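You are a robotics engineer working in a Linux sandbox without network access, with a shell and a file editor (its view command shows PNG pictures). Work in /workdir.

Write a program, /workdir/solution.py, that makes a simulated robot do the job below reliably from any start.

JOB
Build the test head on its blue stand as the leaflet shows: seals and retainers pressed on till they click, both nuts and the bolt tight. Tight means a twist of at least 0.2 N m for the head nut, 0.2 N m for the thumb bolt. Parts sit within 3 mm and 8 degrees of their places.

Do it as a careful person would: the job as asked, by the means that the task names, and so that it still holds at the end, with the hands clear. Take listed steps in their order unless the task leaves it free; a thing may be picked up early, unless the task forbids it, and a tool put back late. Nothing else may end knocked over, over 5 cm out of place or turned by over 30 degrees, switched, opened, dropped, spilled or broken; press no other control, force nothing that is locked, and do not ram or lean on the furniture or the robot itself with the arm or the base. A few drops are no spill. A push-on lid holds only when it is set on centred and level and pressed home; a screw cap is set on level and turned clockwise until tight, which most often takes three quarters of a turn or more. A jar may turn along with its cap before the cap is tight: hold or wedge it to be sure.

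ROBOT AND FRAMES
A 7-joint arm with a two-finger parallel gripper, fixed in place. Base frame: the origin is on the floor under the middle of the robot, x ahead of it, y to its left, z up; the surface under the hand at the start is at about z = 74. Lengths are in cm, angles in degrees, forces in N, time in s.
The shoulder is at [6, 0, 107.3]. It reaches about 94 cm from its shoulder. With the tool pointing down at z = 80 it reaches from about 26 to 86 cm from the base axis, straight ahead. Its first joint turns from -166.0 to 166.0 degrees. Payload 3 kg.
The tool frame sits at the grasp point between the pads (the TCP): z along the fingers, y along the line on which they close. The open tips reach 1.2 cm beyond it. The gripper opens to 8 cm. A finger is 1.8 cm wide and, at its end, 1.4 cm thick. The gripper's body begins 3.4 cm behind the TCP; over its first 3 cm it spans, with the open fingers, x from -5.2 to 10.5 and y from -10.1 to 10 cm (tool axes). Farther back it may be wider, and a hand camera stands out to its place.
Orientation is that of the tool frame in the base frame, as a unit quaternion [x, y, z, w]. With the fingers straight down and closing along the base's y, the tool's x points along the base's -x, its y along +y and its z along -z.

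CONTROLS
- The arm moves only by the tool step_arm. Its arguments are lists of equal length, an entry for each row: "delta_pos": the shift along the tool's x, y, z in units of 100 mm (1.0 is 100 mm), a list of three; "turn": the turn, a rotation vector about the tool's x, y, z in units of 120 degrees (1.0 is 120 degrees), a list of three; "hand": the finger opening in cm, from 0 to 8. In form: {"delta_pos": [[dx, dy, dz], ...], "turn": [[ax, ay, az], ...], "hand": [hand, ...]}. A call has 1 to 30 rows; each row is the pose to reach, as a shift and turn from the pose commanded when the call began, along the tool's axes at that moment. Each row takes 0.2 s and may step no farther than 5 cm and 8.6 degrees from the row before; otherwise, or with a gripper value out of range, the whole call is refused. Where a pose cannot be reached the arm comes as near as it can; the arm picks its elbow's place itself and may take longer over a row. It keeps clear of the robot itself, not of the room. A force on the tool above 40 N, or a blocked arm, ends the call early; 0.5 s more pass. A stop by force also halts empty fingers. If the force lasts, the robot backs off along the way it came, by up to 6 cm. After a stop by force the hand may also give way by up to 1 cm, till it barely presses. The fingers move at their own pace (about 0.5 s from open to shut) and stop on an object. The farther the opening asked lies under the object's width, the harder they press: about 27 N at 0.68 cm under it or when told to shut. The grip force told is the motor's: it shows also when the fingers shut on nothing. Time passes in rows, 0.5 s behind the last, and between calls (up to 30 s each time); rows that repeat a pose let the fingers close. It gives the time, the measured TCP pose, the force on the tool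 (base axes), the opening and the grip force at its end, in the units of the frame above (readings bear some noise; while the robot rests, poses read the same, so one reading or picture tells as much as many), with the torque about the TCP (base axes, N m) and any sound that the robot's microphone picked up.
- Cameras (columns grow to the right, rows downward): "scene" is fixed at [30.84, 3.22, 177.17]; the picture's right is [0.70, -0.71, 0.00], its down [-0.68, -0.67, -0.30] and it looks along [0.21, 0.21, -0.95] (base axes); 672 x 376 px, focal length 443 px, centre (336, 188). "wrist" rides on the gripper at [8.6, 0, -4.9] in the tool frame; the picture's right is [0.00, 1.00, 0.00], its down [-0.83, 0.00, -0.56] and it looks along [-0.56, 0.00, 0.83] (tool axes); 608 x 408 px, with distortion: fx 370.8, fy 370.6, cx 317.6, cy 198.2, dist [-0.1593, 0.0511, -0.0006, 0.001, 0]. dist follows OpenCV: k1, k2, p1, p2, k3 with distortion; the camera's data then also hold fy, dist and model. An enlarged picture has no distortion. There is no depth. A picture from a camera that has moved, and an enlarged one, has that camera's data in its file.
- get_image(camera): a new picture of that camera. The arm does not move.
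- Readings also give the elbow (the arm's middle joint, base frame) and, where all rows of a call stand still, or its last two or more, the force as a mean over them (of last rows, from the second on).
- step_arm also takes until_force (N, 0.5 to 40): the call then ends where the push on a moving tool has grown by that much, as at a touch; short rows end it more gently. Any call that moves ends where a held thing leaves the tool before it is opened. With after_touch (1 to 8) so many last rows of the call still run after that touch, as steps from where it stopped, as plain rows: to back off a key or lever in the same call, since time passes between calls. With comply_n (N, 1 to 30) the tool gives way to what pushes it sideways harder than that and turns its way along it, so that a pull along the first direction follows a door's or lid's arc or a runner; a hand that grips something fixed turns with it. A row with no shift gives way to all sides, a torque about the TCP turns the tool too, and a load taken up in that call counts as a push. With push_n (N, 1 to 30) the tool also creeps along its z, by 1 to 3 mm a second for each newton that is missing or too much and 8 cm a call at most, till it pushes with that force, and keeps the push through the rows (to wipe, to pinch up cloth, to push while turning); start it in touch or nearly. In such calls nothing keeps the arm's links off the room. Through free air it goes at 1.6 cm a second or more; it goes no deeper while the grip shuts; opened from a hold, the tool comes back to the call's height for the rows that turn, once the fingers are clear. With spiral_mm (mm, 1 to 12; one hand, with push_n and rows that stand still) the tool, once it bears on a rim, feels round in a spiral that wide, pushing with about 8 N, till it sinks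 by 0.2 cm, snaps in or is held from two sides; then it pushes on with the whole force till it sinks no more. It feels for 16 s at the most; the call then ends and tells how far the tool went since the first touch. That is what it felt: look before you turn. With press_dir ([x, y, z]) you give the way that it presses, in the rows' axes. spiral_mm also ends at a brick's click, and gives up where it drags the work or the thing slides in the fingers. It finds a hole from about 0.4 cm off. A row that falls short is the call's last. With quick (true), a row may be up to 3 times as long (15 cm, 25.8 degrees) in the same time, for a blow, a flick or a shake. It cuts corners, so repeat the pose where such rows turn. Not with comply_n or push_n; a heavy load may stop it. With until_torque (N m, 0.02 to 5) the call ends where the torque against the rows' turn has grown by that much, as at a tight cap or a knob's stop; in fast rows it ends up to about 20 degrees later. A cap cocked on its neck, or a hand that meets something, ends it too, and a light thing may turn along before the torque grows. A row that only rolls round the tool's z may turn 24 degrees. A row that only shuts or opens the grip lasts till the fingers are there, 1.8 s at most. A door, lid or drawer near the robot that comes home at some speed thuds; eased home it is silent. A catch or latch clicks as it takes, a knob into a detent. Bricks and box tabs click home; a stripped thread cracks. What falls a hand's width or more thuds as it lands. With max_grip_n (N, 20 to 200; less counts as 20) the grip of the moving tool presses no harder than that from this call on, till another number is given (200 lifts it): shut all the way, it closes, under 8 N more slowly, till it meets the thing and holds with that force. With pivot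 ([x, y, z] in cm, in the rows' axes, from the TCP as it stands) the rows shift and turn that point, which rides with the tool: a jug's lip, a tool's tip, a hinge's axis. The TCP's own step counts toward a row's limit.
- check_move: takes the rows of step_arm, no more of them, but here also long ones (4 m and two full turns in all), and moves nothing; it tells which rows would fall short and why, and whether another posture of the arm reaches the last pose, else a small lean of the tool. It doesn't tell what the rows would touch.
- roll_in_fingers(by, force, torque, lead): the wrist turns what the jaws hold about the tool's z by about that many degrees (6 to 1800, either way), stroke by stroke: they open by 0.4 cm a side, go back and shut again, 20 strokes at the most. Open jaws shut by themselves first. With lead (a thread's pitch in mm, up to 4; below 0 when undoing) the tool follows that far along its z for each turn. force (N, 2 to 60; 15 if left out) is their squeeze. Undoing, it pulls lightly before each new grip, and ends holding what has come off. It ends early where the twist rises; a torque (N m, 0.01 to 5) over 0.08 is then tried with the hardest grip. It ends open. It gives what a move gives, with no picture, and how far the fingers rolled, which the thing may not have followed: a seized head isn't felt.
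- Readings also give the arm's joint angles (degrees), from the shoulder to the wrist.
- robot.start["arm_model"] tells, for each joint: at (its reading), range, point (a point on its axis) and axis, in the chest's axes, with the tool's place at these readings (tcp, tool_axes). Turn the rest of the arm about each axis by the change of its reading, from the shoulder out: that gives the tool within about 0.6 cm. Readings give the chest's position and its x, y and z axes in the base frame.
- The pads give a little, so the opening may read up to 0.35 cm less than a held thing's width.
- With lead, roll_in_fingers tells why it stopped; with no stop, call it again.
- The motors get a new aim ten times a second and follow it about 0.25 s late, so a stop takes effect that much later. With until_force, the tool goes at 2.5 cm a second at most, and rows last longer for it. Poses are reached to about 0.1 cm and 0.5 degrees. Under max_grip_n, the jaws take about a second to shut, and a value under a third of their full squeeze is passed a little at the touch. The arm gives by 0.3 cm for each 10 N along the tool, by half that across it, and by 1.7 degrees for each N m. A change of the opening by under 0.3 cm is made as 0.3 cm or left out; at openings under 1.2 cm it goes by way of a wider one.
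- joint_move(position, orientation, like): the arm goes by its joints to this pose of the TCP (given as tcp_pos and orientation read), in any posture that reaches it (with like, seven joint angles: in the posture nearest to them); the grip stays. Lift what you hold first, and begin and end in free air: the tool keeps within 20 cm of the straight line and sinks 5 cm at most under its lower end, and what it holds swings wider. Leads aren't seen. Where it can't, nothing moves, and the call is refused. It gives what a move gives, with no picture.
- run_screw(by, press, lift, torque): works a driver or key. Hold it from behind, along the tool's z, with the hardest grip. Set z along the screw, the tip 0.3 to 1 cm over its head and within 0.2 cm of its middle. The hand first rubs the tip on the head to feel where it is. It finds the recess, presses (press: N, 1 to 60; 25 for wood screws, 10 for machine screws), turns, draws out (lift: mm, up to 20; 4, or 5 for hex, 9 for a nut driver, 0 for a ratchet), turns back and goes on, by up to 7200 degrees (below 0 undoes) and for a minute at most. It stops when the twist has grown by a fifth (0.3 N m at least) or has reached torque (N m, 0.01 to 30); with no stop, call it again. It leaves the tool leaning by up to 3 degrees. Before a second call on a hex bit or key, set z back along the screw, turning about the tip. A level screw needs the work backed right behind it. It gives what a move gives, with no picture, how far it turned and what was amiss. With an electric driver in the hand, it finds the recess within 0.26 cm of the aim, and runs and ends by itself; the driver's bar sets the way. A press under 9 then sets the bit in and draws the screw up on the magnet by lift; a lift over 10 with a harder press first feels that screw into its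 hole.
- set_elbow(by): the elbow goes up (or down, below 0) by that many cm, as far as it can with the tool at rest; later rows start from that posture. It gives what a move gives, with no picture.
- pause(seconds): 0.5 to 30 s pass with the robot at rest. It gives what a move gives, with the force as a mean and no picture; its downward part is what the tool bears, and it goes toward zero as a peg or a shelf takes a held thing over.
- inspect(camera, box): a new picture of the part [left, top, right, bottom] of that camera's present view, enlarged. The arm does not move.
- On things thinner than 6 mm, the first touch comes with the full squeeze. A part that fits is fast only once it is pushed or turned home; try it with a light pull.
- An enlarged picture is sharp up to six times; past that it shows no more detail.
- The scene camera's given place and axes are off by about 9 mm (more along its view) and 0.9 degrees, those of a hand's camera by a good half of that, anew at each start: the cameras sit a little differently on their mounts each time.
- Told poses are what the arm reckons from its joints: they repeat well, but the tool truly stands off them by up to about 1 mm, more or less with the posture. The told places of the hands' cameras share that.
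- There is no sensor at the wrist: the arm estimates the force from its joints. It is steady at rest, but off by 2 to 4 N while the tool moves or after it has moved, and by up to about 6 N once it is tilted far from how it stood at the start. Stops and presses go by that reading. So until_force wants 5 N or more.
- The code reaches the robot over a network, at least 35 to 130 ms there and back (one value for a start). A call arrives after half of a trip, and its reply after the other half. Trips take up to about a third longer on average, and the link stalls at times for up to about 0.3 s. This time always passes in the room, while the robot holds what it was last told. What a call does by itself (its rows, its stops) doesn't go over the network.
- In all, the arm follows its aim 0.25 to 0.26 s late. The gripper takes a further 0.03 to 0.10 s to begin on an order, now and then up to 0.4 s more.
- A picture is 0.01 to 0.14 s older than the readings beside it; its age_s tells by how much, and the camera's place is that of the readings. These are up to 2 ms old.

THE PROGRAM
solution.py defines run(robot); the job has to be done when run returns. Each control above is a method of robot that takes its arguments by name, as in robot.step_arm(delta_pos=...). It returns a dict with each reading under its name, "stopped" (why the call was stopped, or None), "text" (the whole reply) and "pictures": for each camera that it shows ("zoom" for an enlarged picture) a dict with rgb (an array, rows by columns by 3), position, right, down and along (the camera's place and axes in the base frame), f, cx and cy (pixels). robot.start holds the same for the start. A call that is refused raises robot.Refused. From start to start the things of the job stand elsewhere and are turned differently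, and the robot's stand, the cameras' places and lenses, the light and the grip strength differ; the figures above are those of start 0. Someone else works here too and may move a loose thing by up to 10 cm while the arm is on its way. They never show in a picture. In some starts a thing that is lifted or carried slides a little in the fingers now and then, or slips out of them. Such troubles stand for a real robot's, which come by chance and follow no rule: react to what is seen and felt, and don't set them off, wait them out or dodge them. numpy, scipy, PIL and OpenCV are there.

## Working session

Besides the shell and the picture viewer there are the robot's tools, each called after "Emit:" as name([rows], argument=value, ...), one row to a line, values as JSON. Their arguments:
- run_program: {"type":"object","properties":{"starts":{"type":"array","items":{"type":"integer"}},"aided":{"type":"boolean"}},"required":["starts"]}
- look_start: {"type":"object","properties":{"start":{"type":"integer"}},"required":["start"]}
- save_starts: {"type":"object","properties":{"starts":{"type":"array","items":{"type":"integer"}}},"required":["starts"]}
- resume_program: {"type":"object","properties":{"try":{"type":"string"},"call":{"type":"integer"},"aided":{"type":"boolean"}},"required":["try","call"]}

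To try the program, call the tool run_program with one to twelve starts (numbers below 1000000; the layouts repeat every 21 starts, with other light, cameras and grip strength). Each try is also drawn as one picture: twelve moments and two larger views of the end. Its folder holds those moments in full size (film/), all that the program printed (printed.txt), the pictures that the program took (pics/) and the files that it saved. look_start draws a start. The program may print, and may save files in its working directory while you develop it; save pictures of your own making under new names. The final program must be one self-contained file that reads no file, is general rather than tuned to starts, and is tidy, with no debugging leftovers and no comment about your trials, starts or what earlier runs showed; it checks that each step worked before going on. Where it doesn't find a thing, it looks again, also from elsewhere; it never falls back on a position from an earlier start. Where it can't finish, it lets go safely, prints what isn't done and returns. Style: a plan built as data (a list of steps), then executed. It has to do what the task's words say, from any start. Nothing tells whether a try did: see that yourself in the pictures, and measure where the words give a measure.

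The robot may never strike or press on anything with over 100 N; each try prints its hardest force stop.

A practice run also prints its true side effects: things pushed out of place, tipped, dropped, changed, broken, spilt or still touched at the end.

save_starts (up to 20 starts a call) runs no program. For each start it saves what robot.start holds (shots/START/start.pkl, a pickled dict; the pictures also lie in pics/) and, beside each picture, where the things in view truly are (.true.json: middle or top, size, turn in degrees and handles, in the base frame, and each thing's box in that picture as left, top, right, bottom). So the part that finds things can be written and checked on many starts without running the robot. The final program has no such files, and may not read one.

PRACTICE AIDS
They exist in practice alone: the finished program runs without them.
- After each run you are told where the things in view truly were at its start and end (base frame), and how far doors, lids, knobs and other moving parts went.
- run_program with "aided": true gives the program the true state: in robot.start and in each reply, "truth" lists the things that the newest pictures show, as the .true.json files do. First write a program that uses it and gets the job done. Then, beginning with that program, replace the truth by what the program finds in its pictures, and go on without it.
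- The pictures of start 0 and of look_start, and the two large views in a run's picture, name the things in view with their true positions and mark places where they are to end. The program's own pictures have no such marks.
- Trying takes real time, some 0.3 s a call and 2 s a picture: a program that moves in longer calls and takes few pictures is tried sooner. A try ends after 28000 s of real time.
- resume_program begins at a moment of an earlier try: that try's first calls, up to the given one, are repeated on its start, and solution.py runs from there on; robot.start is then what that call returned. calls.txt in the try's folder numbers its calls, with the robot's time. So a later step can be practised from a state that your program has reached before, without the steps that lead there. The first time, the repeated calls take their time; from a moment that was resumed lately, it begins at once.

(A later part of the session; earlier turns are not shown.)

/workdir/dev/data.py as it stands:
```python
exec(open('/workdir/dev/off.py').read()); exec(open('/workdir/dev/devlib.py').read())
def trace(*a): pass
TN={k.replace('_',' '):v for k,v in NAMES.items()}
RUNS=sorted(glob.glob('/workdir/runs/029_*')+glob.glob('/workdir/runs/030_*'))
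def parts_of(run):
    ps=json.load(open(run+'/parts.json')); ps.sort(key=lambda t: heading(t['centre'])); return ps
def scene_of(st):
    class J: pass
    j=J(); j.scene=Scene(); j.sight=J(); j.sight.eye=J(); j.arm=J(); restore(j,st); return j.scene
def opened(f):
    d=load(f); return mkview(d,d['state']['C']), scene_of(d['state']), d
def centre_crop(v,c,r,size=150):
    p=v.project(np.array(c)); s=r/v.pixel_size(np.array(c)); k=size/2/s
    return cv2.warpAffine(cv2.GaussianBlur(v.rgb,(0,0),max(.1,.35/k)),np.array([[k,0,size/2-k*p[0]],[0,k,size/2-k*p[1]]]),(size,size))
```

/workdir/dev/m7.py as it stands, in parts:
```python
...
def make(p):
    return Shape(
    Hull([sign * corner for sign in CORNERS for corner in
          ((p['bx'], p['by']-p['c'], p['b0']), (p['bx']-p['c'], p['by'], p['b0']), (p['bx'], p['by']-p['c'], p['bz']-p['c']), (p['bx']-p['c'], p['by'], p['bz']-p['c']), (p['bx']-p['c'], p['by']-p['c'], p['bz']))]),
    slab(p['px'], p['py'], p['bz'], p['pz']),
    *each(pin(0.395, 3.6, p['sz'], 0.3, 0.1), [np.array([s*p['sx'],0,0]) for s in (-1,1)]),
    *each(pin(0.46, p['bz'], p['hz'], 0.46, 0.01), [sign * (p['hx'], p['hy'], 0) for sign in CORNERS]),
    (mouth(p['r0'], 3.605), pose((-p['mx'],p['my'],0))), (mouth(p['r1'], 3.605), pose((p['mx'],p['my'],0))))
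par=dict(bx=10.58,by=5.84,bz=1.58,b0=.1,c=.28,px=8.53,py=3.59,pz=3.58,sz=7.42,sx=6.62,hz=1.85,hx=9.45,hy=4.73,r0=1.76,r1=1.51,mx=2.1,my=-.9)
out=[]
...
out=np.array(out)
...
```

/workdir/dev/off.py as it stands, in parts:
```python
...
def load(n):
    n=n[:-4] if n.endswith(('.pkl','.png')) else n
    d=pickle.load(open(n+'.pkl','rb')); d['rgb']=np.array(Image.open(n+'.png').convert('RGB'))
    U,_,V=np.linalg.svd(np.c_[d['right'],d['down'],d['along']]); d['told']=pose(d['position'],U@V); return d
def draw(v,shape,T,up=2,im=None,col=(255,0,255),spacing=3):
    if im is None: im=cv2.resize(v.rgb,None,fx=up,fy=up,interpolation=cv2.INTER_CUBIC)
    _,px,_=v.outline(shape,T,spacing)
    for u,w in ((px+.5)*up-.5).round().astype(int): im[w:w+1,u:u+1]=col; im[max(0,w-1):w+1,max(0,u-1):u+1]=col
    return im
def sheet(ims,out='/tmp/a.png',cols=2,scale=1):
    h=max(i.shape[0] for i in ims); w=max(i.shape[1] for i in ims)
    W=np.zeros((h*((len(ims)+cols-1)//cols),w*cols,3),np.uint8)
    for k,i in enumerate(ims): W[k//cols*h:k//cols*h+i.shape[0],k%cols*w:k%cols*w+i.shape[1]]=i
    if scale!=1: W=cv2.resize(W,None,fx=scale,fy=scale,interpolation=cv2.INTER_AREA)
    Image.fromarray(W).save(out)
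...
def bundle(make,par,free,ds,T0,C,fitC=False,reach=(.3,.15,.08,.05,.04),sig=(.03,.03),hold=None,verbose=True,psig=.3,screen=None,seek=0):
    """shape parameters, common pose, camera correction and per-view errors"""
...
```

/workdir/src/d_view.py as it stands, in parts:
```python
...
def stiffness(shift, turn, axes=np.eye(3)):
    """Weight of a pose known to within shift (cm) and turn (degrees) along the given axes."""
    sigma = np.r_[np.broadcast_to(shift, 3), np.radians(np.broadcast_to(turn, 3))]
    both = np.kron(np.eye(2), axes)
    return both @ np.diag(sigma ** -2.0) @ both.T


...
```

View /workdir/start0/pics/000_scene.png

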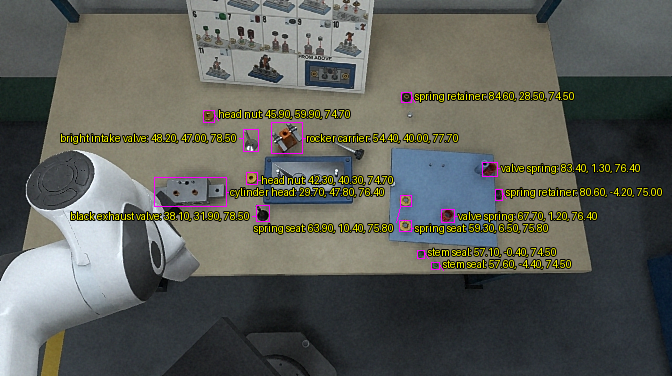

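```bash
cd /workdir; cat dev/mech.py dev/x5.py dev/x6.py dev/x7.py dev/x8.py dev/x9.py; cat dev/lg.sh; python3 - <<'E'
import json,glob
for r in sorted(glob.glob('runs/029_*'))[:1]:
    for t in json.load(open(r+'/parts.json'))[:3]: print(t)
E
```

```text
def fetch(job, kind, pick=None):
    LOG['tag'] = kind.name.replace(' ', '_')
    parts = sorted([p for p in job.scene.of(kind) if p.loose], key=lambda p: p.lean + norm(p.pose[:2, 3]) / 10)
    for part in parts:
        g = job.building_grasp(part)
        if g: break
    job.take(part, *g, kind.grips[0].width); assert job.arm.gap > .3; return part
def look_both(job, base):
    part, sight = job.held, job.sight
    skin = apply(job.arm.tool @ part.pose, part.kind.shape.skin())
    v = sight.eye.view(np.r_[base.skin, skin]); v.screen = v.hand + part.kind.shape.at(v.tool @ part.pose) + job.scene.screen(v.eye, base.middle, 10, base, job.scene.stand)
    fit = v.fit(base.kind.shape, base.pose, stiffness(0.1, 0.15), reach=0.15); e = offset(fit.pose, base.pose)
    trace('base %.2f' % fit.score, e[:3], np.degrees(e[3:]))
    v = sight.eye.view(around(skin, .4)); sight.measure_held(part, v)
    return fit.pose
def rel(job, target): return apply(inv(target), (job.arm.tool @ job.held.pose)[:3, 3])
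def afterlook(job, part, target, up=4):
    arm, sight = job.arm, job.sight
    arm.follow([shifted(arm.tool, Z * up)], 2)
    v = sight.close_view(part.skin, .5, part, job.scene.stand); vv, sh = looks(v, part.kind, part.middle)
    fit = vv.fit(sh, part.pose, stiffness(.3, 1), reach=.2)
    trace('stands %.2f' % fit.score, apply(inv(target), fit.pose[:3, 3]), 'lean %.1f' % angle(fit.pose[:3, 2], Z), [(t['name'], t.get('foot_top_z'), t.get('tilt')) for t in LOG['truth'] or [] if NAMES.get(t['name']) is part.kind]); part.pose = fit.pose
NAMES={'bright intake valve':INTAKE,'black exhaust valve':EXHAUST,'cylinder head':HEADS,'head nut':NUTS,'spring seat':SEATS,'stem seal':SEALS,'valve spring':SPRINGS,'spring retainer':RETAINERS,'lash cap':CAPS,'rocker carrier':CARRIERS,'thumb bolt':BOLTS}
def weigh(job):
    r = job.arm.rows([np.eye(4)] * 3); trace('mean', r.get('mean force'), job.arm.moment)
def patch(job, start):
    """upright parts that the survey missed, from the saved truth"""
    import glob
    ts = [t for f in glob.glob(f'/workdir/shots/{start}/pics/*.true.json') for t in (lambda d: d if isinstance(d, list) else d['things'])(json.load(open(f)))] + LOG.get('all', [])
    for t in ts:
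        k = NAMES.get(t['name'])
        if k and 'centre' in t and k.round and k is not BOLTS and not any(norm(p.middle - t['centre']) < 1.5 for p in job.scene.things):
            job.scene.add(k, pose((*t['centre'][:2], t['foot_top_z'][0]))); print('patched', k.name)
def run(robot):
    job = begin(robot); arm, scene, sight = job.arm, job.scene, job.sight
    LOG['tag'] = 'setup'; sight.set_up(); LOG['tag'] = 'survey'; sight.survey()
    print({k.name: len(scene.of(k)) for k in KINDS if len(scene.of(k)) != k.count}); patch(job, 9); save(job, 'surveyed')
    for kind, at in zip((INTAKE, EXHAUST), STEMS):
        fetch(job, kind)
        local = pose(at + Z * (PLATE - POCKET))
        job.carry(scene.stand.pose @ local, 1.5)
        target = look_both(job, scene.stand) @ local
        arm.follow([job.over(shifted(target, Z * .8))], 1)
        arm.follow([job.over(shifted(target, -Z * .3))], .15, until_force=6)
        trace('down', rel(job, target), arm.force)
        afterlook(job, job.let_go(), target)
    save(job, 'valves')
    HEADS.tips = 2.8
    fetch(job, HEADS); weigh(job)
    local = pose(Z * PLATE)
    job.carry(scene.stand.pose @ local, 10.2, 3)
    target = look_both(job, scene.stand) @ local
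    arm.follow([job.over(shifted(target, Z * 9.3))], 1); sight.eye.view(); weigh(job)
    save(job, 'headover')
    arm.follow([job.over(shifted(target, Z * 5))], .2, until_force=7); trace('down', rel(job, target), arm.force); sight.eye.view()
    arm.follow([job.over(shifted(target, Z * 0))], .2, until_force=7); trace('down', rel(job, target), arm.force); sight.eye.view()
    part = job.let_go(); part.pose = target; afterlook(job, part, target)
    save(job, 'head')
def rolled(a, z=0): return pose(Z * z, spin(Z * a))
def run(robot):
    job = begin(robot, '019_start9/nutturned.pk'); arm, scene, sight = job.arm, job.scene, job.sight
    LOG['tag'] = 'nut'; nut = [n for n in scene.of(NUTS) if n.pose[2, 3] > 77][0]
    home = arm.tool @ rolled(-19)
    def yaw(): return rotvec((inv(home) @ arm.tool)[:3, :3])[2]
    def look():
        sight.close_view(nut.skin, .4, nut); trace([(t['foot_top_z'], t['yaw']) for t in LOG['truth'] if 'nut' in t['name']])
    def moments(n=4):
        ms = []
        for k in range(n): r = arm.note(arm.robot.pause(seconds=.5)); ms.append(arm.moment[2])
        return np.array(ms)
    for dz in (0, .3):
        arm.follow([home @ rolled(-19, dz)]); trace('open', moments())
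        r = arm.grip(0); trace('shut', r['grasp_force'], arm.gap, moments())
        for k in range(6):
            r = arm.rows([rolled(1.5), rolled(3)]); trace('yaw %.1f' % yaw(), arm.moment[2], moments(3), arm.force, arm.gap, r['grasp_force'])
        arm.grip(3.05); look()
        for tq in (.15, .25, .35):
            arm.follow([home @ rolled(-19, dz)]); arm.grip(0); m = moments(2)
            r = arm.rows([rolled(2 * k + 2) for k in range(18)], until_torque=tq); trace('until', tq, 'yaw %.1f' % yaw(), m, moments(2)); arm.grip(3.05)
        look()
    arm.follow([home @ rolled(0, .3)])
    r = arm.note(arm.robot.roll_in_fingers(by=15, force=30, torque=.3, lead=1.25)); trace(r['text'], yaw()); look()
def run(robot):
    job = begin(robot, '015_start9/head.pk'); arm, scene, sight = job.arm, job.scene, job.sight
    S = scene.stand.pose; top = 12.3
    arm.opening = 1
    def at(dx, dy, h, yaw): 
        R = upright(yaw); return S @ pose(STEMS[0] + Z * (top + h) - R @ (dx, dy, 0), R)
    for yaw, pts in ((-90, [(2.6, 0), (3.3, 0), (4.2, 0), (6, 0), (7.5, 0), (8.6, 0), (9.6, 0), (10.4, 0), (11.2, 0), (8.6, 1.6), (8.6, 2.4), (5, 1.6), (5, 2.4)]), (90, [(-2.6, 0), (-3.4, 0), (-4.2, 0), (-5.1, 0), (-5.8, 0), (-4.2, -1.6), (-4.2, -2.4)])):
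        arm.follow([shifted(arm.tool, Z * 8)]); job.mover.go(at(pts[0][0], 6 if yaw < 0 else -6, 4, yaw))
        for dx, dy in pts:
            if abs(dx) < 3.5: dy = -6 if yaw < 0 else 6; dy = -dy
            arm.follow([at(dx, dy, -2.5, yaw)])
            low = -7.2 if abs(dx) > 4 else -6.5
            r = arm.follow([at(dx, dy, low, yaw)], .2, until_force=5)
            trace('probe', dx, dy, 'z %.2f' % (arm.tool[2, 3] - BENCH - top), bool(r['stopped']), arm.force)
            arm.follow([at(dx, dy, -2.5, yaw)])
def put(job, kind, base, local, entry, bottom, over=.25, yaws=None):
    arm = job.arm
    fetch(job, kind)
    job.carry(base.pose @ local, entry + 1.0, bottom, yaws=yaws)
    target = look_both(job, base) @ local
    arm.follow([job.over(shifted(target, Z * (entry + .4)))], 1)
    r = arm.follow([job.over(shifted(target, Z * (bottom - over)))], .25, until_force=6)
    trace('down', rel(job, target), arm.force); job.sight.eye.view()
    return target
def press(job, part, top):
    arm = job.arm
    arm.follow([pose((*part.pose[:2, 3], part.pose[2, 3] + top + TIP + .5), arm.tool[:3, :3])], 1); arm.grip(.9)
    r = arm.follow([shifted(arm.tool, -Z * 1.5)], .15, until_force=6); z = lambda: '%.2f' % (arm.tool[2, 3] - TIP - BENCH)
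    trace('touch', z(), arm.force)
    for n in (10, 18, 28):
        r = arm.rows([np.eye(4)] * 8, push_n=n); trace('push', n, z(), arm.force, arm.gap)
def run(robot):
    job = begin(robot, '023_start9/seats.pk'); arm, scene, sight = job.arm, job.scene, job.sight
    head = scene.of(HEADS)[0]; SEALS.tips = .6
    for at in STEMS[:1]:
        t = put(job, SEALS, head, pose(at + Z * 4.33), 4.5, 0); p = job.let_go(); press(job, p, 1.05); afterlook(job, p, t, 4)
    save(job, 'seals')
    for at in STEMS:
        t = put(job, SPRINGS, head, pose(at + Z * 3.955), 4.9, 0); p = job.let_go(); afterlook(job, p, t, 4)
    save(job, 'springs')
    for at in STEMS:
        t = put(job, RETAINERS, head, pose(at + Z * 6.77), 2.0, 0); p = job.let_go(); press(job, p, 1.0); afterlook(job, p, t, 4)
    save(job, 'retainers')
    for at in STEMS:
        t = put(job, CAPS, head, pose(at + Z * 8.05), .7, 0); p = job.let_go(); afterlook(job, p, t, 4)
    save(job, 'caps')
    t = put(job, CARRIERS, head, pose(POST + Z * 3.6), 1.2, 0); p = job.let_go(); afterlook(job, p, t, 4)
    save(job, 'carrier')
def rolled(a, z=0): return pose(Z * z, spin(Z * a))
def run(robot):
    job = begin(robot, '027_start9/boltin.pk'); arm, scene, sight = job.arm, job.scene, job.sight
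    car = scene.of(CARRIERS)[0]; p = scene.of(BOLTS)[0]; LOG['tag'] = 'bolt'; target = car.pose
    home = pose((*p.pose[:2, 3], p.pose[2, 3] + 8.75 + TIP), upright(heading(target[:3, 3]) + 45))
    job.mover.go(shifted(home, Z * 4), opening=3.6); 
    def look():
        v = sight.close_view(apply(p.pose, Z * np.c_[[8, 10]]), 1.5, p); f = v.fit(BOLT, v.seek(BOLT, [p.pose], .3, .03)[0].pose, stiffness((.03, .03, .3), .1), p.pose, reach=.08); p.pose = f.pose
        trace('bolt', apply(inv(target), p.pose[:3, 3]), '%.2f' % f.score, arm.force, arm.moment, arm.gap, [(t['foot_top_z'], t['yaw']) for t in LOG['truth'] if 'bolt' in t['name']])
    look(); home[:2, 3] = p.pose[:2, 3]; arm.follow([home], 1)
    for k in range(22):
        home[2, 3] = p.pose[2, 3] + 8.85 + TIP
        a0 = rotvec((inv(home) @ arm.tool)[:3, :3])[2]
        arm.rows([inv(arm.tool) @ home @ rolled(a) for a in np.linspace(a0, -80, 9)], 3.3); arm.grip(0)
        r = arm.rows([rolled(20 * j + 20, .007 * j) for j in range(8)], until_torque=.35); trace(arm.moment, arm.force, arm.gap); arm.grip(3.3); look()
        if r['stopped']: break
    save(job, 'bolt')
    for k in range(3):
        arm.rows([rolled(-15), rolled(-30)], 3.3); arm.grip(0); ms = [arm.moment[2]]
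        for j in range(8): arm.rows([rolled(1.5), rolled(3)]); ms.append(arm.moment[2])
        trace(np.array(ms)); arm.grip(3.3); look()
#!/bin/bash
cd /workdir; R=$(ls -d runs/* | tail -1); sed -n "/${1:-.}/,\$p" $R/log.txt | grep -v ">> step_arm {'mean force': [^,]*,[^,]*,[^,]*} \[\]" | sed -E "s/the commanded pose[^'\"]*//g; s/, 'stopped in row[^}]*//; s/np.float64\(([^)]*)\)/\1/g" | cut -c1-${2:-240}
{'name': 'bright intake valve', 'centre': [48.2, 47.0, 78.5], 'size': [3.2, 3.2, 9.0], 'yaw': -76.0, 'tilt': 0, 'foot_top_z': [74.0, 83.0]}
{'name': 'black exhaust valve', 'centre': [38.1, 31.9, 78.5], 'size': [2.7, 2.7, 9.0], 'yaw': 86.0, 'tilt': 0, 'foot_top_z': [74.0, 83.0]}
{'name': 'cylinder head', 'centre': [29.8, 47.8, 76.4], 'size': [16.2, 5.6, 4.8], 'yaw': -42.0, 'tilt': 0, 'foot_top_z': [74.0, 78.7]}
```

```bash
cd /workdir; cat > dev/m9.py <<'E'
exec(open('/workdir/dev/m7.py').read().split("out=[]")[0])
from multiprocessing import Pool
cv2.setNumThreads(1)
TC=pickle.load(open('/workdir/dev/trueC.pk','rb'))
def work(run):
    st=load(sorted(glob.glob(run+'/*_wide.png'))[0])['state']; sc=scene_of(st)
    ds=[load(f) for f in sorted(glob.glob(run+'/*_setup.png'))]; ds=[d for d in ds if d['box'][2]-d['box'][0]<600]
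    p,T,C,vs=bundle(make,par,list(par),ds,sc.stand.pose,TC[run],fitC=False,reach=(.3,.2,.12,.08),sig=(.04,.05),hold=stiffness((1,1,.01),(.01,.01,5)),verbose=False)
    if run==RUNS[3]: sheet([draw(v,make(p),T,1.3) for v,T in vs[0:4]],cols=2)
    return list(p.values())
with Pool(2) as P: out=np.array(P.map(work,RUNS,1))
for k,m,s in zip(par,np.median(out,0),out.std(0)): print(k,par.get(k),'%.3f %.3f'%(m,s))
E
OMP_NUM_THREADS=1 python3 dev/m9.py
```

```text
bx 10.58 10.469 0.012
by 5.84 5.781 0.008
bz 1.58 1.596 0.020
b0 0.1 0.243 0.195
c 0.28 0.281 0.005
px 8.53 8.440 0.008
py 3.59 3.561 0.006
pz 3.58 3.575 0.019
sz 7.42 7.381 0.018
sx 6.62 6.584 0.007
hz 1.85 1.725 0.046
hx 9.45 9.358 0.013
hy 4.73 4.680 0.005
r0 1.76 1.737 0.006
r1 1.51 1.485 0.013
mx 2.1 2.096 0.003
my -0.9 -0.894 0.003
```

```bash
cd /workdir; grep -h "heard" runs/*/log.txt | cut -c1-260 | sort | uniq | head -12; ls runs/019_start9 | grep -v -E "png|pkl"; grep -n -A22 "^def run" runs/019_start9/*.py 2>/dev/null | tail -40; tail -30 runs/019_start9/calls.txt | cut -c1-200 | tail -8; python3 - <<'E'
from PIL import Image
import glob
for t in ('wide','tile','close03'):
    f=sorted(glob.glob('/workdir/runs/029_*/*_%s.png'%t))[0]; print(f,Image.open(f).size)
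E
```

```text
[241 489 012]    >> step_arm {'stopped': "stopped in row 21: the force on the tool changed by as much as was asked; the commanded pose now lies on the row's line, as far along as the tool got", 'heard': 'snap', 'stopped in row 21': "the force on the tool chang
[248 498 003]    >> step_arm {'heard': 'snap'} []
[248 499 003]    >> step_arm {'heard': 'snap'} []
[304 582 018]    >> step_arm {'heard': 'snap'} []
[324 610 023]    >> step_arm {'heard': 'snap'} []
[384 686 002]    >> step_arm {'stopped': 'row 5: the held thing left the tool', 'heard': 'thud'} []
calls.txt
film
log.txt
nutturned.pk
pics
printed.txt
solution.py
1403:def run(robot):
1404-    job = begin(robot, '017_start9/nutover.pk'); arm, scene, sight = job.arm, job.scene, job.sight
1405-    head = scene.of(HEADS)[0]; target = head.pose @ pose(STUDS[1] + Z * 2.06); LOG['tag'] = 'nut'
1406-    arm.follow([job.over(shifted(target, -Z * .1))], .1, until_force=6); trace('down', rel(job, target), arm.force, arm.moment)
1407-    nut = job.held; home = arm.tool; nut.pose = arm.tool @ nut.pose; job.held = None; scene.things.append(nut)
1408-    home = pose((*home[:2, 3], target[2, 3] + 1.0 + TIP), home[:3, :3])
1409-    arm.grip(3.05)
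1410-    for k in range(26):
1411-        base = inv(arm.tool) @ home
1412-        rows, hand = [], []
1413-        for n in range(3):
1414-            for a, h in ((0, 3.05), (-19, 3.05), (-19, 3.05), (-19, 1.6), (-19, 1.6), (0, 1.6), (19, 1.6), (19, 1.6), (19, 3.05), (19, 3.05)):
1415-                rows.append(base @ rolled(a)); hand.append(h)
1416-        r = arm.rows(rows, hand, until_torque=.35)
1417-        v = sight.close_view(nut.skin, .4, nut); f = v.fit(NUT, v.seek(NUT, [nut.pose], .3, .03)[0].pose, stiffness((.01, .01, .3), .1), nut.pose, reach=.08); nut.pose = f.pose
1418-        trace('turn', apply(inv(target), nut.pose[:3, 3]), '%.2f' % f.score, arm.force, arm.moment, arm.gap, [(t['foot_top_z'], t['yaw']) for t in LOG['truth'] if 'nut' in t['name']])
1419-        if r['stopped']: break
1420-    save(job, 'nutturned')
191 396.7 s inspect
192 405.5 s step_arm
193 405.7 s inspect
194 414.4 s step_arm
195 414.5 s inspect
196 423.5 s step_arm
197 423.7 s inspect
198 424.7 s step_arm
/workdir/runs/029_start21/009_wide.png (608, 410)
/workdir/runs/029_start21/010_tile.png (608, 410)
/workdir/runs/029_start21/049_close03.png (608, 410)
```

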